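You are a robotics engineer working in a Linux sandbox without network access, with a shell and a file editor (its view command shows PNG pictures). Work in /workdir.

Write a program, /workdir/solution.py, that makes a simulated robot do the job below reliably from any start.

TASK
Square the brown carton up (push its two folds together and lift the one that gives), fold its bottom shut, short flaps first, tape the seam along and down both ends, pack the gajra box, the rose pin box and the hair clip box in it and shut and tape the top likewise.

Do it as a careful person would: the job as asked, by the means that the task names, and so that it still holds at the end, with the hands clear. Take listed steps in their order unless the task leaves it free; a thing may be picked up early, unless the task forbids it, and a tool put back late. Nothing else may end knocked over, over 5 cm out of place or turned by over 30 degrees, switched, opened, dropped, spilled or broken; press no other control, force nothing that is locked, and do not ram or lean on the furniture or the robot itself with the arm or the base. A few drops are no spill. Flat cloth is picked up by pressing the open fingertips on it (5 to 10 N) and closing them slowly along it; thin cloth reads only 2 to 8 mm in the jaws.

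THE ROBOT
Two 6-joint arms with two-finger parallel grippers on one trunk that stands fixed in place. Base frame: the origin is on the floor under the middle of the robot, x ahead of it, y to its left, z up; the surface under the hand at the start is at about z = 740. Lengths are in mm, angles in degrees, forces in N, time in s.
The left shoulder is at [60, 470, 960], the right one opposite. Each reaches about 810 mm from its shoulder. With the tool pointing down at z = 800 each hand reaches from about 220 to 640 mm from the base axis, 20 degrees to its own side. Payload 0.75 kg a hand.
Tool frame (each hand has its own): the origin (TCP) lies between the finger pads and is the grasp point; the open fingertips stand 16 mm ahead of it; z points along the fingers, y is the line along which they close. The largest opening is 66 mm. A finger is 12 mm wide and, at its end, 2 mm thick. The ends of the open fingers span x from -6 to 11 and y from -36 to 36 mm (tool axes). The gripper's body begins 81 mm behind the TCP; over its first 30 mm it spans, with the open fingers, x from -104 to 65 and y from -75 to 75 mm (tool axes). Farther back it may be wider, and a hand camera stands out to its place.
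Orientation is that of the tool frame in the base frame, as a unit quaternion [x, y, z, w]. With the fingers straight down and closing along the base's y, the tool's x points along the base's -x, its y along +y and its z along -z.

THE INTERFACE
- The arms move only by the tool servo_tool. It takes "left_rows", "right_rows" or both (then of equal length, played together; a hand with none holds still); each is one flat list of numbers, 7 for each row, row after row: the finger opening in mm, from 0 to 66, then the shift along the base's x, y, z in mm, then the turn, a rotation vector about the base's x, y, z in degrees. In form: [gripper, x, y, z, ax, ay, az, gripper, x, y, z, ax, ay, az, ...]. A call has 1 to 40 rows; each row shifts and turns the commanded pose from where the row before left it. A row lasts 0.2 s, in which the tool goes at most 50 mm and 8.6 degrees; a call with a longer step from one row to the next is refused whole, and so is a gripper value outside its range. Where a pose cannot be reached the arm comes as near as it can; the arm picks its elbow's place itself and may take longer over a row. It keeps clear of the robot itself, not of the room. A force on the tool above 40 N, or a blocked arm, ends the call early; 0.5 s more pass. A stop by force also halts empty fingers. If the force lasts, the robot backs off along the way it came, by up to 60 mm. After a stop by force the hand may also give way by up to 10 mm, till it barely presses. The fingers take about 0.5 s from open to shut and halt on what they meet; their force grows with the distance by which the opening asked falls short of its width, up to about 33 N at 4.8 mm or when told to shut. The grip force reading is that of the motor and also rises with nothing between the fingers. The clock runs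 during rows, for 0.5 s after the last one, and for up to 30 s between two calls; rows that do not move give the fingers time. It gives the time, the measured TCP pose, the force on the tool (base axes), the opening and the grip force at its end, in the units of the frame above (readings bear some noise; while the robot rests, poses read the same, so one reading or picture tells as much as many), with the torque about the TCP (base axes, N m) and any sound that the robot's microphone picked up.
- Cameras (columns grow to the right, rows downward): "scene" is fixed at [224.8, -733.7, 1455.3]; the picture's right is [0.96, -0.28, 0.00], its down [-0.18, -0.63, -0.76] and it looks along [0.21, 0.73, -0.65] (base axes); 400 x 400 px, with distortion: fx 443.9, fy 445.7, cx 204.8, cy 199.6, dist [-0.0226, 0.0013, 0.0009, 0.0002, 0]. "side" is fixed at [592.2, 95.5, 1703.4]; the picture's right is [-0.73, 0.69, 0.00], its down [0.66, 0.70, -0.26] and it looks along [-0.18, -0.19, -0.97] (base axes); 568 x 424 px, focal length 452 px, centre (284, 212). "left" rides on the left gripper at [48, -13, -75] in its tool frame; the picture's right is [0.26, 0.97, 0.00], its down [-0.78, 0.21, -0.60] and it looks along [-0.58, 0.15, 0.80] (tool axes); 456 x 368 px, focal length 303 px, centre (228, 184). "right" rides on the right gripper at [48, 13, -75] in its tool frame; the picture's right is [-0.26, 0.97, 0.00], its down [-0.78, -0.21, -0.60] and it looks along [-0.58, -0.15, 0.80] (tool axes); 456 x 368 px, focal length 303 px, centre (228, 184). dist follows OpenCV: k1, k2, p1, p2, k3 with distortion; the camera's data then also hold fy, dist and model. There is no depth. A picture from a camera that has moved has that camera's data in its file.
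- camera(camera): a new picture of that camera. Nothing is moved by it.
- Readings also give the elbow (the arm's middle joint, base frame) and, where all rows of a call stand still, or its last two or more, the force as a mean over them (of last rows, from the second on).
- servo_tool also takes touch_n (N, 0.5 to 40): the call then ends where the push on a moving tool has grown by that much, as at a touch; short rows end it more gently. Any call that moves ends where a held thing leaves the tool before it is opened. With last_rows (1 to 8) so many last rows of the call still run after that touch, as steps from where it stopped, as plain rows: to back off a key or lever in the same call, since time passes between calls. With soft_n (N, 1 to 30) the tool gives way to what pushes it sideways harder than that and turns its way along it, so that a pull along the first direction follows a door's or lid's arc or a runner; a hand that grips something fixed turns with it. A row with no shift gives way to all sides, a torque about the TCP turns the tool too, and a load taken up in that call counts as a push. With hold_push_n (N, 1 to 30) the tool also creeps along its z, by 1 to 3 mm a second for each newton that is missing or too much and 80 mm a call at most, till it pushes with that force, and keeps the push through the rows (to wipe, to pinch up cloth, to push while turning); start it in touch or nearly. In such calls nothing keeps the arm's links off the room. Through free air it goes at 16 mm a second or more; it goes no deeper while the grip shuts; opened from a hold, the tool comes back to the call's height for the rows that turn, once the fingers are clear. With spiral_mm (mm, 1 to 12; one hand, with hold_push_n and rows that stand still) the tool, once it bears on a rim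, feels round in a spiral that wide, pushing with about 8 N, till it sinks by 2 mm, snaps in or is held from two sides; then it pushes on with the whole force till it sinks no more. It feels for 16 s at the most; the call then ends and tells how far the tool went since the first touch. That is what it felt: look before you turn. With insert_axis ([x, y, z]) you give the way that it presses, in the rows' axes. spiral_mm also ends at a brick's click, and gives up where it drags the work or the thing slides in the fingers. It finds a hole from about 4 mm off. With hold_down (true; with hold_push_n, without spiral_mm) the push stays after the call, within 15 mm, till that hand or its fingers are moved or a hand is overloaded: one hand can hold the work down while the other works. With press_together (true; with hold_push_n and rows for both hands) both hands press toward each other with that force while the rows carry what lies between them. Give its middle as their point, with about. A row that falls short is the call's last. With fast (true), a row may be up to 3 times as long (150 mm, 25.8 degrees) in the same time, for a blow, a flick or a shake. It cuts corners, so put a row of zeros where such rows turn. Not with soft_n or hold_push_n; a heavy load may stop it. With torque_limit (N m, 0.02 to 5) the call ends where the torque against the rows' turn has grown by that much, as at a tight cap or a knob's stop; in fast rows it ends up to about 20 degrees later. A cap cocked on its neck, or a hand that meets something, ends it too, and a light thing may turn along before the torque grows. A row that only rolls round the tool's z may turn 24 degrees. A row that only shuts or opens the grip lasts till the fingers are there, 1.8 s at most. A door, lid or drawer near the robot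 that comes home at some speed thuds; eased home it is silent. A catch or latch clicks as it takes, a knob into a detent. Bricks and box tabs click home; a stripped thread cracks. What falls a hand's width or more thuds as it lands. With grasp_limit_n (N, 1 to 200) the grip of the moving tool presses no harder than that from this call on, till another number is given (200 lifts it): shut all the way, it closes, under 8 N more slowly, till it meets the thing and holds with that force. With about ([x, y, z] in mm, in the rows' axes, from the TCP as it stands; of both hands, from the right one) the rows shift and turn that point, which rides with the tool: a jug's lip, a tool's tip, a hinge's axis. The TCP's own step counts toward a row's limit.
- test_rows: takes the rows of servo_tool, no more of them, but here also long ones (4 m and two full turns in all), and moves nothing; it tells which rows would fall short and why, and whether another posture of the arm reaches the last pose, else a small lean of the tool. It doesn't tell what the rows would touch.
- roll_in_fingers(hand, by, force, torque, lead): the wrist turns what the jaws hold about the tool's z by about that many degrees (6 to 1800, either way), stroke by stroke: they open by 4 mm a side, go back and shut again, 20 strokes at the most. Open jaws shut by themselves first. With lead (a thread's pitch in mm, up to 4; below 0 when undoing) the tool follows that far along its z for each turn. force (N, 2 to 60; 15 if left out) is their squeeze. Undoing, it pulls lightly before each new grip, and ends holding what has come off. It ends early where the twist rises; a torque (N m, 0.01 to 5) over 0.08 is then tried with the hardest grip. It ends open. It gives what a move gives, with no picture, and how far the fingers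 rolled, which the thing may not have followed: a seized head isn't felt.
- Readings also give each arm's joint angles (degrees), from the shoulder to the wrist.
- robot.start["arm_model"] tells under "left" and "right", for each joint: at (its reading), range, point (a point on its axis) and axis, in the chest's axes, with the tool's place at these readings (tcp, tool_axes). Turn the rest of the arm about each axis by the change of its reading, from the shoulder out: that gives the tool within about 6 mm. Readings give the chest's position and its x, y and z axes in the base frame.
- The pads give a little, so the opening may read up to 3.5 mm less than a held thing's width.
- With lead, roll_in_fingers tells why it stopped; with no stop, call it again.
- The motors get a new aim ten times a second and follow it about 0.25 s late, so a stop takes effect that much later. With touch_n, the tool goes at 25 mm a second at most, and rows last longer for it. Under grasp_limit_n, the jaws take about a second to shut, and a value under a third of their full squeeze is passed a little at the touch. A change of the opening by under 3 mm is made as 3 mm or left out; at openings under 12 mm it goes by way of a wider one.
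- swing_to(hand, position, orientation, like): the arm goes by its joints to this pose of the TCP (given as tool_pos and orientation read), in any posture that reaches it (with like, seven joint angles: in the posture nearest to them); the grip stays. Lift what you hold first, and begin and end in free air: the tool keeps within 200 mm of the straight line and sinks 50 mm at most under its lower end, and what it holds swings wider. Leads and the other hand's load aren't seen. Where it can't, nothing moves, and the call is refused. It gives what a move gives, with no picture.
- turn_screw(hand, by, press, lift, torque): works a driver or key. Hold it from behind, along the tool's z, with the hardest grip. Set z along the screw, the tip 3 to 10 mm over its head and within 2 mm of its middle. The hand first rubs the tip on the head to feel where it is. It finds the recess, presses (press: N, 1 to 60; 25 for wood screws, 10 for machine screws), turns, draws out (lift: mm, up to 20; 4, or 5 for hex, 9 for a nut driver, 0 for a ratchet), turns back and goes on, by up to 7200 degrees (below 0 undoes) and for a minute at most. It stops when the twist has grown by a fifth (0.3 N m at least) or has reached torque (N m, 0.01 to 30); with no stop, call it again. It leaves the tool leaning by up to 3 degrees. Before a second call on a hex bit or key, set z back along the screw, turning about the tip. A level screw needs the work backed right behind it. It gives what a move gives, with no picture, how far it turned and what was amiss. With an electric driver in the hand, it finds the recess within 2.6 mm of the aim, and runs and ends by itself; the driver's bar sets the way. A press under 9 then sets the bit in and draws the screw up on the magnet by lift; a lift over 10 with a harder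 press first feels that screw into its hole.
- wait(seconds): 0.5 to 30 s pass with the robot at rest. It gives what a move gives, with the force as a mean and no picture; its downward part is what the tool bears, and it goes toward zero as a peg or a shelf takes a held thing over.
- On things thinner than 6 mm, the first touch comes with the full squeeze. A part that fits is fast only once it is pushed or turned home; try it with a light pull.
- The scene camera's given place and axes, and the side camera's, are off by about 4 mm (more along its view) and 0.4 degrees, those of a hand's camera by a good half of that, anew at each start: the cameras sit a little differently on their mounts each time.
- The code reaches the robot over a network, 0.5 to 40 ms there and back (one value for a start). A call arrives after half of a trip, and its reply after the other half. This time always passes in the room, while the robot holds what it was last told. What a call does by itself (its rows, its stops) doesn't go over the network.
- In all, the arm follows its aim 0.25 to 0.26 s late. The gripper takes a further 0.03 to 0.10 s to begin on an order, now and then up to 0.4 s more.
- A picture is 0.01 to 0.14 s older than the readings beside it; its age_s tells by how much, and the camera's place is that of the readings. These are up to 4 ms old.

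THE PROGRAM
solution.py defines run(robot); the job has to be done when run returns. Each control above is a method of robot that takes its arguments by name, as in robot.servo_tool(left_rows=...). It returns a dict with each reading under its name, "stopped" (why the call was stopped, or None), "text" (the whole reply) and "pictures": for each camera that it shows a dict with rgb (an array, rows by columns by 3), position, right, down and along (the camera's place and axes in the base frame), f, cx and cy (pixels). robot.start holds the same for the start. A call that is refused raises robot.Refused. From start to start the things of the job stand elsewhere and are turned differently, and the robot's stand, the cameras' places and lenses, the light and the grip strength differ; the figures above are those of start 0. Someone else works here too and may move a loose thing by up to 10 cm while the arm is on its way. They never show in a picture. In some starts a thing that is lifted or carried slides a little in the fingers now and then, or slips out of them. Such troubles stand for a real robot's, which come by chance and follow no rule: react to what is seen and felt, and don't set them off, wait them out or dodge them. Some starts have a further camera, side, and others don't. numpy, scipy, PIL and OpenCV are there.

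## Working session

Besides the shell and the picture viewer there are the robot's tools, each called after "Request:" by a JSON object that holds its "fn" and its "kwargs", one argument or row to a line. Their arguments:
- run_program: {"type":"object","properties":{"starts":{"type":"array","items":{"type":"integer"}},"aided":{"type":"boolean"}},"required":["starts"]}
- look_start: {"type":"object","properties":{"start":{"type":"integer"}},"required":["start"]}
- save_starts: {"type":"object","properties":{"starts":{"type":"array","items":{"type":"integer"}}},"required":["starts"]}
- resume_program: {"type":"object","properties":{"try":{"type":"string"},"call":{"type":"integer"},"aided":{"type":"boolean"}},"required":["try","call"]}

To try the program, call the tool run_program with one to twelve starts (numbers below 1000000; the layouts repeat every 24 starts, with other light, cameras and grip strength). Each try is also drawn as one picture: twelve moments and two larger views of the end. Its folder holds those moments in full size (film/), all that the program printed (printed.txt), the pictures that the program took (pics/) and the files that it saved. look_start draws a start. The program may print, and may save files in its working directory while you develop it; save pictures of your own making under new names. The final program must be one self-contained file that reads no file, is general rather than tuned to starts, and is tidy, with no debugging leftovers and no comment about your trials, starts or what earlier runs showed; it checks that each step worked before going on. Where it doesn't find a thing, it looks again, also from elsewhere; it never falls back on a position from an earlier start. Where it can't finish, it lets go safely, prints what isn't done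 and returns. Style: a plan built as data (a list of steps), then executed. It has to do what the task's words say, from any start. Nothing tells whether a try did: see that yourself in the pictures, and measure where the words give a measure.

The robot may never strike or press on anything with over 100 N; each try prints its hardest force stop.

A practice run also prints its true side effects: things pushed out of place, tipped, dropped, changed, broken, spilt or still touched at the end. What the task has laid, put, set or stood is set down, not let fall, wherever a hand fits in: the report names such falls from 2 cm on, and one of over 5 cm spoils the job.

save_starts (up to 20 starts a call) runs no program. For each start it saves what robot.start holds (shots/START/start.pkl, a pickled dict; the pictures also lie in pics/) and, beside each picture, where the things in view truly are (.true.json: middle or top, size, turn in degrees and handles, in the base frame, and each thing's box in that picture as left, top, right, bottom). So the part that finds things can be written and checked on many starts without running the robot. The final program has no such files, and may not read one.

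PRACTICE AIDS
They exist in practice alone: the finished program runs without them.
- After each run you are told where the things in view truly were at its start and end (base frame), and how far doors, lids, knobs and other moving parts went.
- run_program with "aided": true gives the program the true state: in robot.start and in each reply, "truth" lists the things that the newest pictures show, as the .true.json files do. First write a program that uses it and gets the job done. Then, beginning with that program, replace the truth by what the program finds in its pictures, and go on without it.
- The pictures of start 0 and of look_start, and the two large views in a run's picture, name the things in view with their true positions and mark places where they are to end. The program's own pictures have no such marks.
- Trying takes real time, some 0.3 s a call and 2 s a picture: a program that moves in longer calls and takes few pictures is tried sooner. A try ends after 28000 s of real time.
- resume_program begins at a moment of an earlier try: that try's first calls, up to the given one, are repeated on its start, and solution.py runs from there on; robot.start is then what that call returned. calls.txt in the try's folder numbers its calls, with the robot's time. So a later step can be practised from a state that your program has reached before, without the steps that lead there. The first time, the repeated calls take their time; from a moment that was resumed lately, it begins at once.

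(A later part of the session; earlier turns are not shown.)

```bash
cd /workdir && sed -n 401,780p src/job.py
```

```text
            corner = fold + e * (LENGTH + 1 + WIDTH * cos(angle)) + Z * (WIDTH * sin(angle) + height)
            return Way(corner - finger, lift, 60, -unit(corner - fold) * force)

        def squeeze(*arc, rest=1):
            """Goes through angles and forces. Returns how far apart the two folds then are."""
            arc = [(max(angle, carton.shear), force) for angle, force in arc]
            self.must(left=[stop(*step, roll, pitch) for step in arc], right=[lifter(*step, height) for step in arc],
                      step=4, rest=rest)
            return np.linalg.norm(rig.pose("right")[0] + unit(finger) * rig.width("right") / 2 - rig.pose("left")[0])

        def gives_way(crease):
            nonlocal height
            for gap in (16, 12, 8) + (5, 0) * 5:
                self.must(left=stop(0, 1, roll, pitch), right=lifter(2, 0, height).shifted(e * gap, 60, -e * 2 * (gap == 0)),
                          step=4, rest=1)
                miss = crease - rig.pose("right")[0][2]
                if gap == 0 and abs(miss) < 0.9:
                    break
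                height += 0.8 * miss * (gap != 5)
            if squeeze((2, 3), (2, 6)) - squeeze((5, 9), *[(9, 13)] * 8, (26, 12), rest=3) > 4:
                return True
            squeeze((2, 6), (2, 0))

        roll, pitch = self.pick("left", [(abs(pitch) / 5, [stop(0, 0, roll, pitch).shifted(Z * z - e * 14) for z in (60, 5)],
                                         (roll, pitch)) for roll in (1, -1) for pitch in (0, 8, 16)], "the fold", carton)
        first = {"left": stop(0, 0, roll, pitch).shifted(-e * 16, 0, -Z * 2),
                 "right": lifter(carton.shear - 2, 0).shifted(e * 22 - Z, 60, -Z * 3)}
        for hand in HANDS:
            self.go(hand, first[hand].shifted(Z * 50, first[hand].grip))
        self.confirm(carton)
        self.must(**{hand: touch_down(way) for hand, way in first.items()}, step=8, rest=1)
        height, table = 3 * (carton.shear < 10), rig.pose("right")[0][2]
        if carton.shear < 10 and not any(gives_way(table + crease) for crease in (8, 9.5, 6.5, 8.5)):
            raise Trouble("the flat carton does not give")
        squeeze((26, 11), (35, 10), (50, 7), (70, 5), (85, 4), (100, 4))
        rig.move(right=rig.goal["right"], rest=10)
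        self.must(right=[lifter(85, 0, 3), lifter(70, 0, 3), lifter(70, 0, 8).shifted(e * 45), lifter(70, 0, 70).shifted(e * 50)],
                  left=[stop(100, 0, roll, pitch)] * 3 + [stop(60, 0, roll, pitch).shifted(Z * 60 - e * 50)], step=7)
        self.carton = replace(carton, shear=55)
        self.carton.x, self.carton.y, _ = fold + e * (100 + WIDTH / 2 * cos(55))
        self.rest()
        if not self.find_carton("shear").is_open():
            raise Trouble("the carton did not open")

    def stand_up(self):
        """Pinches the upper wall through the open end and turns the carton up onto its top flaps."""
        carton, goal, options = self.carton, self.square_spot(), []
        if carton.stance != "lying":
            return
        hinge, axes = wall_frame(carton)
        e, _, k = axes.T
        for along, turn, roll in product((0, -25, -50), (0, -12, -24, 12), (1, -1)):
            R = tool(rot(Z, turn) @ -k, Z * roll)
            held = Way(hinge + e * along - k * 6 + Z * CARD / 2, R)
            ways = [Way(held.tip - R[:, 2] * back + Z * up, rot(np.cross(Z, R[:, 2]), tilt) @ R, 64)
                    for back, up, tilt in ((100, 6, 40), (62, 0, 31), (0, 0, 7))]
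            pose = carried(held, (hinge, axes))
            middle, last = carton.frame()[0], goal.frame()[0]
            for f, height in ((0, 25), (0.2, 62), (0.45, 45), (0.75, 35), (1, 18), (1, 0)):
                A = slerp(axes, wall_frame(goal)[1], f)
                centre = middle + (last - middle) * min(1, f / 0.45) + Z * height
                ways.append(pose(centre + A @ axes.T @ (hinge - middle), A))
            options.append((abs(along) / 12 + abs(turn) / 6, ways, ways))
        ways = self.pick("right", options, "the carton's open end", carton)
        self.go("right", ways[0])
        self.confirm(carton)
        self.must(right=ways[1:3], step=10, rest=1)
        self.pinch("right")
        self.carton = goal
        self.must(right=ways[3:], step=10, turn=4, rest=2)

    def bend_square(self):
        """While the right hand holds a long wall, the left one pushes the carton past square, so that it stays so."""
        if self.rig.width("right") > 12:
            if abs(self.carton.shear - 90) < 8:
                return
            self.carry(self.square_spot(), self.hold_right_flap(self.square_spot(), -6))
            self.rest("right")
            self.hold_right_flap(self.find_carton("shear"), -6)
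        held = self.rig.goal["right"]
        for reach in (140, 146, 150, 150):
            carton = self.find_carton("shear")
            if carton.shear > 85:
                break
            hinge, axes = wall_frame(carton)
            e, n, _ = axes.T
            corner = (hinge - e * LENGTH / 2) * vec(1, 1, 0) + Z * 850
            options = []
            for turn, tilt, roll in product((0, -15, 15, -30), (58, 50, 66), (0, 180)):
                R, ways = leaning(rot(Z, turn) @ e, tilt) @ rot(Z, roll), []
                for angle in np.linspace(carton.shear, reach, 6):
                    s = e * cos(angle) + n * sin(angle)
                    out = np.cross(Z, s)
                    ways.append(Way(corner - s * 110 + out * (CARD + 5), R, 0, -out * np.interp(angle, (70, 130), (3, 8))))
                ways = [ways[0].shifted(-e * 45, 0)] + ways
                options.append((abs(turn) / 10 + abs(tilt - 58) / 4, ways, ways))
            ways = self.pick("left", options, "the short wall", carton)
            self.go("left", ways[0])
            self.must(left=ways[1:], step=5, rest=20)
            self.must(left=[way.shifted(0) for way in ways[-2::-1]], step=10)
            self.must(right=[held.shifted(Z * 12)] * 5 + [held], step=4, rest=1)
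            self.carton = replace(carton, shear=86)
            self.carton.x, self.carton.y, _ = hinge - (e * cos(86) + n * sin(86)) * WIDTH / 2
            self.rest("left")
        if abs(carton.shear - 90) > 12:
            raise Trouble("the carton does not stay square")
        self.carry(self.fold_spot(), held)
        self.rest("right")

    def carry(self, goal, held, lift=14):
        """Takes the pinched carton to a place, either way round, and lets go."""
        pose, options = carried(held, (self.carton.at(), rot(Z, self.carton.yaw))), []
        for turn in wrap(goal.yaw - self.carton.yaw + vec(0, 180)):
            ways = [pose(self.carton.at() + (goal.at() - self.carton.at()) * f + Z * lift,
                         rot(Z, self.carton.yaw + turn * f)) for f in np.linspace(0, 1, 5)]
            ways.append(ways[-1].shifted(-Z * (lift + 1)))
            options.append((abs(turn) / 10, ways, ways))
        self.must(right=self.pick("right", options, "the carton's next place", self.carton), step=10, turn=4, rest=1)
        self.release("right", 45)
        self.back_off("right", 100)
        self.carton = replace(self.carton, x=goal.x, y=goal.y, yaw=goal.yaw)

    def hold_right_flap(self, goal, height):
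        """Pinches the right long flap from above, down to this height over its crease, ready to carry it to a place."""
        carton, options = self.carton, []
        hinge, out = carton.hinge("right")
        for roll in (1, -1):
            way = Way(hinge + out * CARD / 2 + Z * height, tool(-Z, out * roll), 45)
            last = carried(way, (carton.at(), rot(Z, carton.yaw)))(goal.at(), rot(Z, goal.yaw))
            options.append((0, [way.shifted(Z * (92 - height), 45), way, last], way))
        way = self.pick("right", options, "the long flap", carton)
        self.go("right", way.shifted(Z * (92 - height), 45))
        self.confirm(carton)
        self.must(right=way, step=12)
        self.pinch("right")
        return way

    def bring_to(self, goal):
        """Slides the standing carton to a place."""
        for attempt in range(3):
            if self.find_carton().apart(goal) < 25:
                return
            self.carry(goal, self.hold_right_flap(goal, 22), 4 if self.packed else 12)
            self.rest("right")
        raise Trouble("the carton does not get to its place")

    # ------------------------------------------------------------ the flaps

    def fold_short_flap(self, side):
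        """Bends the flap in by its top, then opens the fingers so that the outer one presses it past flat."""
        now = getattr(self.carton, side)
        if now >= 70:
            return
        self.bring_to(self.pack_spot() if self.packed else self.fold_spot())
        carton = self.carton
        hinge, out = carton.hinge(side)
        axis = np.cross(out, Z)

        def at(R, angle, radius, tilt, gap, opening=None):
            bent, tilted, share = rot(axis, angle), rot(axis, tilt), min(angle / 30, 1)
            tip = hinge - R[:, 0] * 22 + bent @ (Z * radius + out * CARD) - tilted @ out * gap / 2 - Z * 5 * share
            return Way(tip, tilted @ R, gap if opening is None else opening, -Z * 4 * share)

        def bending(radius):
            return [(angle, radius, angle, CARD, 0) for angle in (15, 30, 45, 55) if angle > now]

        pressing = [(57, 42, 53, 14), (60, 42, 50, 18), (63, 42, 43, 26), (66, 41, 35, 34), (69, 40, 27, 46),
                    (90, 37, 22, 46), (100, 35, 10, 46), (110, 35, 0, 46), (120, 38, 0, 46), (132, 44, 0, 46)]
        leaving = [(90, 36, 0, 46), (50, 75, 0, 46), (20, 115, 0, 46)]
        rolls = [tool(-Z, out * roll) for roll in (1, -1)]
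        R = self.pick("right", [(0, [at(R, *step) for step in bending(42) + pressing + leaving], R) for R in rolls],
                      "a short flap", carton)
        self.go("right", at(R, now, 92, now, CARD, 55).shifted(0, 55))
        self.confirm(carton)
        self.must(right=at(R, now, 42, now, CARD, 55).shifted(0, 55), step=12)
        self.pinch("right", surely=self.attempt < 2 and not now)
        radius = 42 + np.clip(self.rig.lag("right")[2], -14, 0)
        self.rig.move(right=[at(R, *step) for step in bending(radius)], step=4, turn=4, rest=1)
        setattr(self.carton, side, 35)
        self.must(right=[at(R, *step) for step in pressing], step=4, turn=4, rest=15)
        if self.rig.lag("right")[2] > 14:
            raise Trouble("the flap has jammed")
        self.must(right=[at(R, *step).shifted(0) for step in leaving], step=10)
        self.rest("right")
        if (carton.at() - self.find_carton().at()) @ out > 20 and not now:
            raise Trouble("the carton has slid away")
        setattr(self.carton, side, 70)

    def shut_long_flaps(self):
        """The right hand holds the short flaps down while the left one bends its long flap over them. Then the right
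        hand pushes the other one shut, and the left one ends up holding both."""
        if self.is_taped():
            return
        fresh = self.carton.right < 25 or (self.find_flaps().right < 25 and not self.taped)
        if fresh:
            self.bring_to(self.seam_spot())
        rig, carton = self.rig, self.carton
        hinge, o = carton.hinge("left")
        t, middle = az(carton.yaw), carton.at(z=hinge[2])
        R = tool(-Z * cos(60) - t * sin(60), o)

        def side(angle, opening=0, back=0, force=3):
            bent, share = rot(np.cross(o, Z), angle), np.clip(angle / 30, 0, 1)
            tip = hinge + bent @ (t * 55 + Z * 32 + o * CARD / 2 - R[:, 2] * back) - Z * 3 * share
            return Way(tip, rot(np.cross(o, Z), max(angle, -12)) @ R, opening, -Z * force * share - o * max(force - 3, 0))

        def pusher(angle, force=0, off=0):
            normal = -o * cos(angle) + Z * sin(angle)
            tip = middle - o * WIDTH / 2 - t * 3 + (Z * cos(angle) + o * sin(angle)) * 50 + normal * (7 + off)
            return Way(tip, leaning(o, 35) @ HALF_TURN, 66, -normal * force)

        def straddle(height, across, force):
            return Way(middle + t * 78 + Z * (4 + height) + o * across, leaning(-t, 28), 66, -Z * force)

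        def bend_both():
            presser = Way(middle - o * 10 - Z * 20, leaning(o, 15) @ HALF_TURN, 66)
            above = presser.shifted(-presser.R[:, 2] * 105, 66)
            self.go("right", above)
            self.go("left", side(carton.left, 44, 68).shifted(Z * 35, 44))
            self.confirm(carton)
            self.must(left=side(carton.left, 44, 68), step=10)
            self.must(right=presser, left=side(carton.left, 44), step=10, rest=1)
            if abs(carton.left) > 15:
                self.must(left=[side(angle, 24) for angle in np.linspace(carton.left, 0, 5)], step=5, turn=4)
            self.pinch("left")
            carton.left = 15
            self.must(left=[side(angle) for angle in (0, 10, 20, 30, 40, 52)], step=5, turn=4, rest=1)
            if rig.width("left") > 18:
                carton.near = carton.far = 35
                raise Trouble("the long flap has jammed on a short one")
            self.must(right=[above, pusher(0, 0, 30).shifted(Z * 50), pusher(0, 0, 25)], step=15)
            self.must(right=[pusher(0), pusher(0, 6), pusher(20, 8), pusher(35, 9)],
                      left=[side(52), side(52, force=7), side(52, force=8)], step=6)
            carton.right = 45
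            self.must(right=[pusher(45, 9), pusher(60, 10), pusher(78, 11), pusher(93, 12)],
                      left=[side(38, force=force) for force in (8, 7, 5, 3)], step=6, turn=4, rest=2)
            self.must(left=[side(46), side(54)], step=5, turn=4, rest=8)
            rig.move(left=side(50, 22, force=0), rest=2)
            self.must(left=[side(48, 22, 70, 0).shifted(Z * up) for up in (6, 56)], step=14)

        if fresh:
            bend_both()
        else:
            self.go("right", pusher(93, 0, 75).shifted(-o * 12, 66))
            self.must(right=[pusher(93, 0, 30).shifted(-o * 12), pusher(93, 12)], step=6, rest=2)
            self.go("left", straddle(90, 50, 0))
        self.must(left=[straddle(90, 50, 0), straddle(58, 50, 0)], step=14)
        self.must(left=[straddle(54, 26, 2), straddle(43, 14, 4), straddle(32, 3, 6), straddle(17, -3, 9),
                        straddle(0, -2, 13), straddle(0, 0, 15)], step=6, rest=2)
        self.must(right=[pusher(93, 0, 40).shifted(-o * 20), pusher(93, 0, 90).shifted(-o * 130)], step=15)
        self.carton = replace(carton, near=90, far=90, left=90, right=90)
        self.rest("right")
        seen = self.find_flaps()
        if min(seen.left, seen.right) < 50:
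            self.carton.right = 45
            raise Trouble("a long flap is still open")
        self.carton = replace(seen, left=90, right=90)
        self.find_carton()

    # ------------------------------------------------------------ the tape

    def is_taped(self):
        return self.taped >= set(self.carton.tape())

    def free_spot(self):
        """The middle of the table's bare part."""
        return vec(self.front + 185, min(self.edge - 525, -305), TABLE)

    def handle_gun(self, gun, options):
        """Grips the fallen gun and moves it, by the easiest of (cost, grip, first part, second part) options."""
        def approach(way):
            return way.shifted(-way.R[:, 2] * 70, way.grip)

        def rated(cost, way, first, second):
            ways = [approach(way), way, *first]
            cost -= 4 * min(clearance(ways, [plate, *self.leaflet.blocks()]) - 10, 0)
            cost -= 4 * min(clearance(ways[:2], gun.blocks()[1:]) - 10, 0)
            cost -= min(margin("right", [approach(second[-1])]), 0) / 2
            return cost, ways, (way, first, second)

        plate = self.furniture[1]
        options = [rated(*option) for option in options]
        way, first, second = self.pick("right", options, "the fallen gun", gun, plate, self.leaflet)
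        self.go("right", approach(way))
        self.must(right=way, step=6, rest=1)
        self.rig.move(right=way.shifted(0, 0), rest=7, options={"grasp_limit_n": 20})
        if self.rig.width("right") > 14:
            self.must(right=first, step=12, turn=4)
            self.glide("right", [joints("right", second[0].tip, second[0].R)], 0, GUN_WEIGHT)
            self.must(right=second, step=10, turn=4, rest=2)
        self.release("right", 60)
        self.back_off("right", 80)
        self.rest("right")

    def hoists(self, gun):
        """Ways to lift the gun by its handle's end, so that it hangs in the fingers, and to lay it in its place."""
        def raised(gun, angle, up, *grip):
            pad = gun.at(141 - 266 * cos(angle), -18 * cos(gun.roll), TABLE + 29 + up + 266 * sin(angle))
            return handle_grip(pad, gun.yaw, *grip)

        for cost, roll, tilt, side in HANDLE_GRIPS:
            lift = [with_gun(raised(gun, angle, up, roll, max(tilt * share, angle / 2 - 45), side * share))
                    for angle, share, up in ((25, 1, 0), (55, 0.7, 0), (85, 0.4, 0), (85, 0.4, 45))]
            lay = [with_gun(raised(self.gun_home, angle, up, roll + gun.roll, angle / 2.5))
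                   for angle, up in ((85, 50), (82, 6), (68, 4), (50, 0), (25, 0), (0, 4))]
            yield cost + 3 * (roll != gun.roll), raised(gun, 0, 0, roll, tilt, side), lift, lay

    def drags(self, gun):
        """Ways to drag the gun to the bare part of the table, and to tip it over there if it stands on its tape."""
        shift = self.free_spot() - Y * 40 - gun.at(-20)
        for (along, opening), (cost, roll, tilt, side) in product(((-95, 60), (-76, 60), (-120, 60), (-66, 38)), HANDLE_GRIPS):
            pad = gun.point(along, -18, 0)
            way = handle_grip(pad, gun.yaw, roll, tilt, side).shifted(0, opening)
            last = handle_grip(pad + shift + Z * 4, gun.yaw, roll, tilt, side + 55 * (gun.roll == 90))
            path = [with_gun(step) for step in (way.shifted(Z * 12), way.shifted(shift + Z * 12), last)]
            yield 100 - opening + cost + max(self.edge - 750 - pad[1], 0) / 3, way, path, path[-1:]

    def fetch_gun(self):
        """Sets the gun right where a fall has left it with the wrong side up, out of easy reach or at the table's end."""
        for attempt in range(5 if self.gun_home else 0):
            gun = self.find_gun()
            way = gun_grip(gun)
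            handy = gun.at(-125)[1] > self.edge - 775 and ease("right", [way, way.shifted(Z * 40)], self.obstacles(gun)[1:])
            if handy and not gun.roll:
                return
            self.handle_gun(gun, [*self.drags(gun), *(self.hoists(gun) if handy and gun.roll == 180 else ())])

    def lift_gun(self):
        """Grips the handle from above, the hand's small camera toward the nose, and lifts the gun."""
        gun = self.find_gun()
        way, self.gun_home = gun_grip(gun), self.gun_home or gun
        self.go("right", way.shifted(Z * 70, 55))
        self.confirm(gun)
        self.must(right=touch_down(way), step=10)
        self.rig.grip("right", 0, 5)
        if not 14 < self.rig.width("right") < 28 or gun.roll:
            raise Trouble("the fingers did not get the gun's handle")
        self.held["right"] = (gun,)
        self.must(right=with_gun(way.shifted(Z * 160)), step=12)

    def carry_gun(self, tip, R):
        gun = self.held["right"][0]
        self.go("right", Way(tip, R, 0, GUN_WEIGHT), [self.gun], in_hand(gun, gun_grip(gun)))

    def turning(self):
        """Postures, low over the bare part of the table, in which the right arm turns the gun nose down. The straight
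        wrist lies between the middle two."""
        spot = (self.free_spot() - SHOULDER["right"])[:2]
        waist, out = azimuth(spot), (np.linalg.norm(spot) - 495) / 5.2
        return [vec(waist, out + 13, 96 - out, 0, 45, 0), vec(waist, out, 113 - out, 0, 21, 0),
                vec(waist, out, 113 - out, 0, -21, 0), vec(waist - 12, out + 6, 120 - out, -42, -66, 28)]

    def take_gun(self):
        """Lifts the gun, turns it nose down and eases the grip for a moment, so that it hangs straight."""
        turning = self.turning()
        self.lift_gun()
        self.carry_gun(*chain("right", turning[0])[:2])
        self.glide("right", turning[1:2], 0, GUN_WEIGHT)
        self.rig.swing("right", turning[2], GUN_WEIGHT)
        self.glide("right", turning[3:], 0, GUN_WEIGHT)
        for squeeze in (12, 200):
            self.must(right=self.rig.goal["right"], rest=5, options={"grasp_limit_n": squeeze})
        if self.rig.width("right") < 18.3:
            raise Trouble("the gun has slipped in the fingers")

    def put_gun(self):
        way, turning = gun_grip(self.gun_home), self.turning()
        if self.rig.q["right"][4] < 0:
            self.glide("right", turning[:1:-1], 0, GUN_WEIGHT)
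            self.rig.swing("right", turning[1], GUN_WEIGHT)
            self.glide("right", turning[:1], 0, GUN_WEIGHT)
        self.carry_gun(way.tip + Z * 160, way.R)
        self.must(right=[way.shifted(Z * 25, 0, GUN_WEIGHT), way.shifted(0, 0)], step=8, rest=2)
        self.release("right", 55)
        self.back_off("right", 80)
        self.rest("right")

    def roller(self, along, height, lean, aside=0, skew=0, swing=0, push=0):
        """The waypoint that puts the gun's roller over the seam, along and above its middle. Skew turns the gun about
        the vertical, and swing turns its nose to the left about the seam."""
```

```bash
cd /workdir && sed -n 781,1141p src/job.py
```

```text
        carton, t = self.carton, az(self.carton.yaw)
        G = rot(t, -swing) @ rot(Z, skew) @ gun_axes(t, lean)
        place = carton.at(along, aside, carton.top() + height)
        return Way(place + G @ self.gun_hold.tip, G @ self.gun_hold.R, 0, GUN_WEIGHT + push)

    def comfort(self, places, **pose):
        """Up to 10 where the roller gets through these places with the arm off its limits and the gun off the things."""
        ways, gun = [self.roller(*place, **pose) for place in places], self.held["right"][0]
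        room = clearance(ways, self.furniture + self.leaflet.blocks(), load=in_hand(gun, gun_grip(gun)))
        return min(margin("right", [self.rig.goal["right"].toward(ways[0], 0.3), *ways], self.rig.q["right"]), room - 4, 10)

    def aim_gun(self, find):
        """The gun pivots in the fingers, so where its roller is has to be seen."""
        for height in (45, 34, 42, 30, 38):
            self.must(right=self.roller(-70, height, 15), step=12, turn=4, rest=1, free=0.7)
            expected = Nose(*self.carton.at(-70)[:2], self.carton.yaw, self.carton.top() + height, 15)
            nose = find(expected)
            if nose and abs(nose.swing - nose.aside / 3.3) < 9 and abs(nose.z - expected.z) < 22:
                G, (tip, R) = replace(nose, swing=nose.aside / 3.3).axes(), self.rig.pose("right")
                self.gun_hold = Way(G.T @ (tip - nose.at(0, nose.aside, nose.z)), G.T @ R, self.rig.width("right"))
                if height < 45 and max(abs(nose.aside), abs(nose.z - expected.z)) < 8:
                    return
        raise Trouble("the gun's roller is not to be seen over the seam")

    def roll(self, *places, step=12, **pose):
        """Takes the roller through places given as along, height and lean."""
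        self.must(right=[self.roller(*place, **pose) for place in places], step=step, turn=4, rest=1)

    def pry(self):
        """How far the gun has pried the fingers open."""
        return self.rig.width("right") - self.gun_hold.grip

    def roll_top(self, first, last, aside):
        """Presses the roller on the seam and draws it along. The touch also tells how far the gun has slid in the
        fingers. Returns how often the tape unrolled."""
        rig, way = self.rig, np.sign(last - first)
        lean, height, touches = 12 + 11 * way, ROLLER, []
        pose = max((dict(aside=aside, skew=skew, swing=swing) for skew in (0, 6, 12) for swing in (0, 4, 8, 12)),
                   key=lambda pose: min(self.comfort([(first, 36, 12), (first, 12, lean), (last, 12, lean), (last, 36, lean)], **pose), 5)
                   - pose["skew"] / 12 - pose["swing"] / 3)
        self.roll((first, 36, 12), **pose)
        rig.heard = ""
        for along in (first, first, *np.linspace(first, last, 1 + abs(last - first) // 20)):
            moving = along != first
            self.roll((along, height, lean if moving else 12), step=6, push=az(self.carton.yaw) * 2 * way * moving - Z * 7.5, **pose)
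            touches.append(height + rig.lag("right")[2])
            height += 0.7 * np.clip(rig.lag("right")[2], -10, 10)
            if not -1.9 < self.pry() < 4.5 or height < -7:
                self.roll((first, height, lean), (first, 36, lean), **pose)
                raise Trouble("the gun has slipped or caught on the carton")
            if moving and not rig.rips():
                break
        self.roll((along, 36, lean), **pose)
        self.gun_hold.tip[0] -= np.median(touches[2:]) - ROLLER
        self.felt = True
        return rig.rips()

    def tape_top(self, first, last, rips):
        """Strokes along the seam, more to one side or the other until the tape unrolls so often."""
        for aside in self.aside + vec(0, 13, -13, 26, -26):
            if self.roll_top(first, last, aside) >= rips:
                self.aside = aside
                return
        raise Trouble("the tape does not stick to the seam")

    def wall_pose(self, end):
        """The gun's lean and swing at a short wall: as square to the wall as the arm allows."""
        def rating(lean, swing):
            places = [(end * 136, 36, lean), (end * 136, -48, lean), (end * 110, -48, lean)]
            return self.comfort(places, swing=swing) + abs(lean) / 6 - abs(swing) / 8

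        poses = product((54, 60, 66, 72), (0, -6, 6, -12, 12)) if end > 0 else product((-12, -20, -28, -36), (9,))
        return max(poses, key=lambda pose: rating(*pose))

    def roll_wall(self, end, start, rips):
        """Presses the roller on a short wall, just below its edge, and draws it down until the tape has unrolled so
        often. The gun gives way by prying the fingers open, which a twist and a rise of the hand make up for, and
        then strays to the left. Returns how often the tape unrolled, or None if the roller climbed the edge."""
        rig, out, offset = self.rig, az(self.carton.yaw) * end, np.zeros(3)
        lever, strength = np.linalg.norm(self.gun_hold.tip[:2]), rig.squeeze("right")
        lean, swing = self.wall_pose(end)
        pose = dict(aside=self.aside + (-4 if end > 0 else np.interp(strength, (24, 30), (10, 0))), swing=swing)

        def press(along, height, force):
            """Returns whether the roller is still on the wall."""
            way = self.roller(end * along, height + 1.4 * min(force, 5), lean, push=-out * force, **pose)
            moment = GUN_WEIGHT[2] * (lever - 110) * sin(lean - 8) + force * lever * cos(abs(lean - 10) + 9)
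            twist = np.clip(1.05 * moment / strength - 14, np.interp(self.pry(), (0.3, 2, 7), (0, 8, 17)), 23)
            twisted = Way(way.tip + offset, rot(np.cross(Z, out), twist) @ way.R, 0, way.push)
            self.must(right=twisted, step=6, turn=3, rest=1)
            miss = rig.pose("right")[0] - way.tip
            offset[:] = at_most(offset - 0.7 * (miss - out * (miss @ out)), 12)
            return miss @ out > -24 and miss[2] < 12

        self.roll((end * 136, 36, lean), (end * 136, start, lean), **pose)
        rig.heard, self.felt, height, force = "", False, start, 0
        on_wall = press(124, height, force)
        while on_wall and not rig.rips() and force < 7 and self.pry() < 2 + 1.5 * rips:
            force += max(0.5, 0.3 * (6 - force))
            on_wall = press(116, height, force)
        while on_wall and 0 < rig.rips() < rips and height > start - 44:
            height, force = height - 6, max(force + 0.15, np.interp(lean, (54, 72), (5.1, 4.5)))
            on_wall = press(116, height, force)
        self.aside += (end > 0) * (16 - swing) * np.interp(self.pry(), (1, 3.5), (0, 1))
        self.roll((end * 136, height, lean), (end * 136, 36, lean), step=8, **pose)
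        return rig.rips() if on_wall else None

    def tape_wall(self, end):
        """Tapes over an edge and down the wall. On the far one, it goes back to the edge to go on from there."""
        start = -9
        for attempt in range(4):
            if not self.felt:
                self.tape_top(end * 66, end * 88, 2)
            rips = self.roll_wall(end, start, 3)
            if rips is None:
                start -= 8
            elif rips < 2:
                self.aside += -8 * end if rips else 10
            elif rips == 2:
                start += 5
            else:
                if "seam" not in self.taped:
                    self.roll_wall(end, start, 1)
                return
        raise Trouble("the tape does not stick to the wall")

    def tack_seam(self):
        """Tapes a patch over the seam, so that the left hand can go over to holding the carton from the side."""
        if self.is_taped():
            return
        rig, find = self.rig, self.eyes.sight_along(self.carton)
        self.take_gun()
        self.gun_hold = Way(vec(-185, 33, -18), rot(Y, -8) @ DOWN @ HALF_TURN)
        ready = self.roller(-70, 60, 15)
        self.glide("right", [joints("right", ready.tip, ready.R, rig.q["right"])], 0, GUN_WEIGHT)
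        self.aim_gun(find)
        self.aside, self.felt = -7.5, False
        if "patch" not in self.taped:
            self.tape_top(-10, -90, 4)
            self.taped.add("patch")
        self.roll((-145, 75, -5))
        self.must(left=rig.goal["left"].shifted(Z * 50), step=12)
        self.rest("left")
        hinge, o = self.find_carton().hinge("left")
        hold = Way(hinge + Z * CARD - o * 16, leaning(-o, 52), 50)
        self.go("left", hold.shifted(Z * 35, 50))
        self.must(left=[hold, hold.shifted(0, 50, -Z * 6), hold.shifted(0, 50, -Z * 18)], step=4, rest=2)

    def tape_seam(self):
        if self.is_taped():
            return
        self.find_carton(hands=["left"])
        for part, stroke, *arguments in (("far wall", self.tape_wall, -1), ("seam", self.tape_top, -84, 96, 9),
                                         ("near wall", self.tape_wall, 1)):
            if part not in self.taped:
                stroke(*arguments)
                self.taped.add(part)
        self.roll((0, 60, 15), swing=max((0, 8, 16), key=lambda swing: self.comfort([(0, 60, 15)], swing=swing)))

    def end_taping(self):
        if "right" in self.held:
            self.must(left=self.rig.goal["left"].shifted(Z * 60 + self.carton.hinge("left")[1] * 30), step=12)
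            self.put_gun()
            self.rest("left")
        for tolerance in (36, 48, 70, 100):
            self.fetch_gun()
            if self.find_gun().apart(self.gun_home) < tolerance:
                return
            self.lift_gun()
            self.put_gun()
        raise Trouble("the gun does not get back to its place")

    def look_at_wall(self, side, turn):
        """Pictures of a short wall from the right hand's camera, from about so far round."""
        (hinge, out), options = self.carton.hinge(side), []
        for heading, rise, roll in product(range(-60, 61, 20), (35, 45, 55), range(0, 360, 30)):
            sight = -rot(Z, heading) @ out * cos(rise) - Z * sin(rise)
            way = viewpoint("right", hinge - Z * 20, tool(sight, az(roll)) @ tool(SIGHT["right"], Y).T, 280)
            twist = np.abs(joints("right", way.tip, way.R)[[3, 5]]).sum()
            options.append((abs(heading - turn) / 5 + rise / 10 + twist / 30, [way, way.shifted(-Z * 15, 66)], way))
        way = choose("right", options, self.obstacles())
        if way is None:
            return []
        self.go("right", way)
        self.rig.move(right=self.rig.goal["right"], free=0.1)
        return [self.eyes.view("right")]

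    def check_tape(self):
        """Looks for gaps in the tape, and once more from elsewhere if there seem to be any."""
        carton, views = self.find_carton(), self.eyes.views()

        def is_bare(place):
            normal, least = (Z, 0.2) if place[2] == carton.top() else (level(place - carton.at()), 0.09)
            stripes = [view.stripe(place, az(carton.yaw + 90)) for view in views if unit(view.origin - place) @ normal > 0.25]
            return max((stripe for stripe in stripes if stripe is not None), default=1) < least

        for turn in (0, -50):
            views += self.look_at_wall("far", turn) + self.look_at_wall("near", -turn)
            gaps = [part for part, places in carton.tape().items() if any(map(is_bare, places))]
            if not gaps:
                break
        self.rest("right")
        self.gaps += gaps
        self.taped -= {part for part in gaps if self.gaps.count(part) < 3}
        if not self.is_taped():
            raise Trouble("the tape has a gap on the " + " and the ".join(gaps))
        for part in gaps:
            print(f"Perhaps not done: the tape on the {part}.")

    # ------------------------------------------------------------ turning over and packing

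    def push_aside(self):
        """Pushes the shut carton to the right, where both hands get at its long walls."""
        def beside(carton, gap):
            o = carton.hinge("left")[1]
            return Way(carton.at(z=850) + o * (78 + gap), leaning(-o, 50), 66)

        spot = self.fold_spot(-110)
        for attempt in range(4):
            carton = self.find_carton()
            room = carton.at(0, WIDTH / 2 + HAND)[0] - SHOULDER["right"][0]
            if carton.stance == "upright" or carton.y < spot.y + 25 and (room > 210 or carton.y < spot.y - 35):
                return
            distance = max(carton.y - spot.y, 35)
            yaw = min(carton.yaw + distance / 4, 178 + max(345 - carton.x, 0) / 3)
            x, y, _ = carton.at() + az((carton.yaw + yaw) / 2 + 90) * distance
            goal = replace(carton, x=x, y=y, yaw=yaw)
            self.go("left", beside(carton, 25))
            self.must(left=[beside(carton, 0), beside(goal, 0), beside(goal, 30)], step=6)
            self.carton = goal
            self.rest("left")
        raise Trouble("the carton does not slide")

    def turn_over(self):
        """Clamps the long walls between both hands and rolls the carton over."""
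        carton, goal = self.carton, self.fold_spot()
        if carton.stance == "upright":
            return
        o, middle, height = carton.hinge("left")[1], carton.at(z=829), 826
        shift = (goal.at() - carton.at()) * vec(1, 0, 0)
        best = (-np.inf, None)
        for way_round, rolls, off in product((1, -1), product((1, -1), repeat=2), (32, 20)):
            paths = {}
            for hand, side, roll in zip(HANDS, (1, -1), rolls):
                def at(gap, force, z, angle, f=0):
                    tip = (middle + shift * f + o * side * (WIDTH / 2 + CARD + gap)) * vec(1, 1, 0) + Z * z
                    return Way(tip, rot(o, angle * way_round) @ tool(-o * side, Z * roll), 22, -o * side * force)
                paths[hand] = ([at(off, 0, 829, 0), at(0, 8, 829, 0), at(0, 8, 865, 0)]
                               + [at(0, 8, 895, angle, angle / 180) for angle in range(20, 161, 20)]
                               + [at(0, 8, 865, 180, 1), at(0, 8, height, 180, 1), at(25, 0, height, 180, 1)])
            play = sum(min(margin(hand, path), clearance(path, self.obstacles(carton)[1:]), 20) for hand, path in paths.items())
            best = max(best, (play + off / 2, paths), key=lambda option: option[0])
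        paths = best[1]
        for hand in HANDS:
            self.go(hand, paths[hand][0])
        self.confirm(carton)
        self.must(**{hand: path[1] for hand, path in paths.items()}, step=4, rest=3)
        self.must(**{hand: path[2:-1] for hand, path in paths.items()}, step=8, turn=5, rest=2)
        self.carton, self.taped, self.gaps = Carton(goal.x, carton.y, carton.yaw, "upright", 90), set(), []
        self.must(**{hand: path[-1] for hand, path in paths.items()}, step=3, rest=1)
        self.rest()
        self.find_carton()

    def bend_left_flap(self, tilts, stroke, leave):
        """Strokes the left flap with the left fingertips. The stroke and the way back are given outward and upward
        from the crease, the stroke with its push."""
        (hinge, o), options = self.carton.hinge("left"), []
        for turn, tilt in product((0, 15, 30, -15), tilts):
            R = leaning(rot(Z, turn) @ -o, tilt)
            ways = [Way(hinge + o * a + Z * b, R, 0, o * c + Z * d) for a, b, c, d in stroke]
            options.append((abs(turn) / 10 + abs(tilt - tilts[0]) / 5, ways, ways))
        ways = self.pick("left", options, "the long flap", self.carton)
        self.go("left", ways[0])
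        self.must(left=ways[1:], step=5, rest=15)
        self.must(left=[Way(hinge + o * a + Z * b, ways[0].R) for a, b in leave], step=10)

    def open_flap(self):
        """Bends the left long flap outward to make room for the hand."""
        self.find_carton()
        hold = self.hold_right_flap(self.pack_spot(), -8)
        self.bend_left_flap((35, 45, 25), ((-15, 95, 0, 0), (-25, 50, 0, 0), (5, 42, 2, 0), (30, 28, 2, -2),
                                           (42, 5, 0, -4), (42, -18, 0, -4)), ((42, 27), (42, 82)))
        self.carton.left = -60
        self.rest("left")
        self.carry(self.pack_spot(), hold)
        self.rest("right")
        if self.find_carton("left").left > -35:
            raise Trouble("the long flap does not stay open")

    def raise_flap(self):
        """Pushes the left long flap back up against the folded short ones."""
        if self.carton.left >= -35:
            return
        self.find_carton()
        hold = self.hold_right_flap(self.seam_spot(), 15)
        self.bend_left_flap((65, 55), ((110, -15, 0, 0), (52, -12, 0, 0), (50, 12, -1, 1), (35, 36, -2, 1),
                                       (5, 48, -3, 0), (-12, 48, -4, 0)), ((30, 48), (85, 55)))
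        self.carton.left = -15
        self.rest("left")
        self.carry(self.seam_spot(), hold, 4)
        self.rest("right")
        if self.find_carton("left").left < -35:
            raise Trouble("the long flap does not stay up")

    def hand_over(self, name):
        """The left hand sets a box down beside the carton, where the right one can grip it."""
        self.bring_to(self.pack_spot())
        for attempt in range(4):
            if name in self.boxes and self.carton.blocks()[0].distance(self.find_box(name).at(z=800)) < -20:
                self.packed.append(self.boxes.pop(name))
            if name not in self.boxes:
                return
            others = self.obstacles(self.boxes[name])
            if choose("right", self.packing_grips(self.boxes[name]), others):
                return
            box, grip = self.take_box("left", name, self.grips)
            options = []
            for x, inside, yaw in product(np.arange(30, 200, 15), (15, 30, 45, 70), range(0, 360, 20)):
                y = SHOULDER["right"][1] + np.sqrt((597 - inside)**2 - (self.front + x - SHOULDER["right"][0])**2)
                spot = replace(box, x=self.front + x, y=y, yaw=yaw)
                if self.is_free(spot, others[2:], 12):
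                    value = max(ease("right", [way.shifted(shift, 66) for shift in (X * 8, Y * 8, -Y * 12)], others)
                                for _, (_, way), _ in self.packing_grips(spot))
                    way = box_grip(spot, **grip)
                    options.append((2 * (24 - value), [way.shifted(Z * 50, 66), way.shifted(0, 66)], spot))
            self.put_box("left", choose("left", options, others) or box, grip)
            self.rest("left")
        raise Trouble(f"the {name} does not get to the right hand")

    def pack(self, name, slot):
        """Puts a box in crosswise. At the carton's ends the hand has to tilt."""
        if name not in self.boxes:
            return
        carton = self.find_carton()
        box, grip = self.take_box("right", name, self.packing_grips)
        t, o = az(carton.yaw), carton.hinge("left")[1]
        upright = box_grip(replace(box, x=carton.x, y=carton.y, yaw=azimuth(o), foot=TABLE + 2 * CARD), **grip)
        seat = Way(upright.tip + t * 57 * slot + Z * (10 * abs(slot) + 3) + o * ((WIDTH - box.size[0]) / 4 - 9),
                   rot(np.cross(Z, t), -25 * slot) @ upright.R)
        up = seat.R[:, 2] / seat.R[2, 2]
        ways = [seat.shifted(up * height + o * across)
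                for height, across in ((185, 24), (145, 24), (105, 0), (50, 0), (30, 0), (15, 0), (0, 0))]
        self.go("right", ways[0], [self.boxes[name]], in_hand(box, box_grip(box, **grip)))
        self.confirm(carton)
        for part in (ways[1:4], ways[4:5], ways[5:6]):
            self.must(right=part, step=7, rest=1)
            if self.rig.lag("right")[2] > 4 and self.rig.force("right")[2] > 7:
                raise Trouble(f"the {name} does not go down into the carton")
        self.must(right=ways[6], step=6, rest=1)
        if abs(self.rig.width("right") - box.size[1]) > 7:
            raise Trouble(f"the {name} has slipped out")
        self.release("right", min(box.size[1] + 12, 66))
        self.packed.append(self.boxes.pop(name))
        self.must(right=[way.shifted(0) for way in ways[3::-1]], step=12)
        self.rest("right")

    def packing_grips(self, box):
        for turn in (0, 180):
            turned, grip = replace(box, yaw=box.yaw + turn), dict(tilt=0, along=12, side=0, depth=15)
            way = box_grip(turned, **grip)
            yield 0, [way.shifted(Z * 50, 66), way.shifted(0, 66)], (turned, grip)
```

```bash
cd /workdir && cat ed.py b.py; for f in head core shapes eyes moves job main; do awk -v f=$f 'length>120{print f":"FNR": "$0}' src/$f.py; done; python3 -m pyflakes --version; python3 -m pycodestyle --version
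```

```text
H,C,S,E,M,J,D=['src/%s.py'%n for n in('head','core','shapes','eyes','moves','job','dev')]
def sub(f,a,b,n=1):
    s=open(f).read(); assert s.count(a)>=1,(f,a); open(f,'w').write(s.replace(a,b) if n==0 else s.replace(a,b,n))
def cut(f,a,b,new):
    s=open(f).read(); i=s.index(a); j=s.index(b,i); open(f,'w').write(s[:i]+new+s[j:])
#!/usr/bin/env python3
"""b.py [RUN[_startN] STEP] [k=v ...]: build the dev solution.py (resuming at a plan step)"""
import sys,pickle,glob
pos=[a for a in sys.argv[1:] if '=' not in a]; OPT={k:eval(v) for k,v in(a.split('=') for a in sys.argv[1:] if '=' in a)}
OPT['states']={}
for r,step in zip(pos[::2],pos[1::2]):
    pass; d=glob.glob(f'runs/{int(r.split("_")[0]):03d}_'+('start'+r.split('_')[1] if '_' in r else '*'))[0]
    i,t,n,st=[s for s in pickle.load(open(d+'/data.pkl','rb'))[0] if s[0]==int(step.split('.')[0])][int((step+'.0').split('.')[1])]
    calls=[l.split() for l in open(d+'/calls.txt') if l[0].isdigit()]; c=[int(l[0]) for l in calls if abs(float(l[1])-t)<.06 and l[3] in('servo_tool','swing_to')][-1]
    OPT['states'][t]=dict(first=i+((i>=10)+(i>=26))*(int(r.split('_')[0])<108),state=st,call=c); print('try',d[5:],'call',c)
src=''.join(open(f'src/{f}.py').read() for f in('head','core','shapes','eyes','moves','job','main'))+f'\nOPT={OPT!r}\n'+open('src/dev.py').read()+(open(f"x{OPT['x']}.py").read() if 'x' in OPT else '')
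open('solution.py','w').write(src); compile(src,'solution.py','exec')
shapes:87:         return np.hypot(self.x - other.x, self.y - other.y) + abs(wrap(self.yaw - other.yaw)) + abs(self.roll - other.roll)
shapes:102:         return plate * int(side < 0) + [("red", np.r_[self.blocks()[0].faces(), self.point(*hub)]), ("tape", self.point(*roll))]
eyes:34:         return p * (self.lens["f"], self.lens.get("fy", self.lens["f"])) + (self.lens["cx"] - 0.5, self.lens["cy"] - 0.5)
eyes:51:                 cv2.circle(self.clear, tuple(pixel.astype(int).tolist()), int(self.lens["f"] * radius / depth + 1), 0, -1)
eyes:85:         """Points on a thing's outline, in its own axes, with the outline's normal and the pixel where its colour ends."""
eyes:224:             strength = strength + np.linalg.norm(cv2.blur(step * (known & bare)[..., None], (15, 1)), axis=2).sum(axis=1)
eyes:278:             options.append((sum(view.sample(view.clear, grid).mean() for view in views) - abs(waist - 10) / 4000, waist, q))
eyes:335:         ends = vec(carton.at(95, 0, carton.top()), carton.at(-70, 0, carton.top())) + asides[..., None] * az(carton.yaw + 90)
moves:57:         if all(np.all(np.abs(q - stop)[3:] < 45) and q[4] < max(122, stop[4] + 1) for q, stop in ((a, first), (b, last))):
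job:133:         self.gun = self.find("tape gun", lambda views: self.eyes.find_gun(views, (0, 90, 180) if self.gun_home else (0,)), views)
job:196:             taken.append(max(options, key=lambda q: min(np.linalg.norm((q - p) * vec(1, 1, 1, 1, 1.5, 0.5)) for p in taken)))
job:359:         self.carton = replace(found, yaw=usual + wrap(found.yaw - usual, 180), shear=found.shear if found.shear > 10 else 2)
job:393:         lift = min((rot(k, -12) @ tool(-Z, e * roll) for roll in (1, -1)), key=lambda R: abs(joints("right", fold, R)[5]))
job:414:                 self.must(left=stop(0, 1, roll, pitch), right=lifter(2, 0, height).shifted(e * gap, 60, -e * 2 * (gap == 0)),
job:424:         roll, pitch = self.pick("left", [(abs(pitch) / 5, [stop(0, 0, roll, pitch).shifted(Z * z - e * 14) for z in (60, 5)],
job:425:                                          (roll, pitch)) for roll in (1, -1) for pitch in (0, 8, 16)], "the fold", carton)
job:437:         self.must(right=[lifter(85, 0, 3), lifter(70, 0, 3), lifter(70, 0, 8).shifted(e * 45), lifter(70, 0, 70).shifted(e * 50)],
job:494:                     ways.append(Way(corner - s * 110 + out * (CARD + 5), R, 0, -out * np.interp(angle, (70, 130), (3, 8))))
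job:605:             return Way(tip, rot(np.cross(o, Z), max(angle, -12)) @ R, opening, -Z * force * share - o * max(force - 3, 0))
job:711:         for (along, opening), (cost, roll, tilt, side) in product(((-95, 60), (-76, 60), (-120, 60), (-66, 38)), HANDLE_GRIPS):
job:719:         """Sets the gun right where a fall has left it with the wrong side up, out of easy reach or at the table's end."""
job:723:             handy = gun.at(-125)[1] > self.edge - 775 and ease("right", [way, way.shifted(Z * 40)], self.obstacles(gun)[1:])
job:787:         """Up to 10 where the roller gets through these places with the arm off its limits and the gun off the things."""
job:790:         return min(margin("right", [self.rig.goal["right"].toward(ways[0], 0.3), *ways], self.rig.q["right"]), room - 4, 10)
job:819:                    key=lambda pose: min(self.comfort([(first, 36, 12), (first, 12, lean), (last, 12, lean), (last, 36, lean)], **pose), 5)
job:825:             self.roll((along, height, lean if moving else 12), step=6, push=az(self.carton.yaw) * 2 * way * moving - Z * 7.5, **pose)
job:974:             stripes = [view.stripe(place, az(carton.yaw + 90)) for view in views if unit(view.origin - place) @ normal > 0.25]
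job:1031:             play = sum(min(margin(hand, path), clearance(path, self.obstacles(carton)[1:]), 20) for hand, path in paths.items())
python3.13: No module named pyflakes
python3.13: No module named pycodestyle
```

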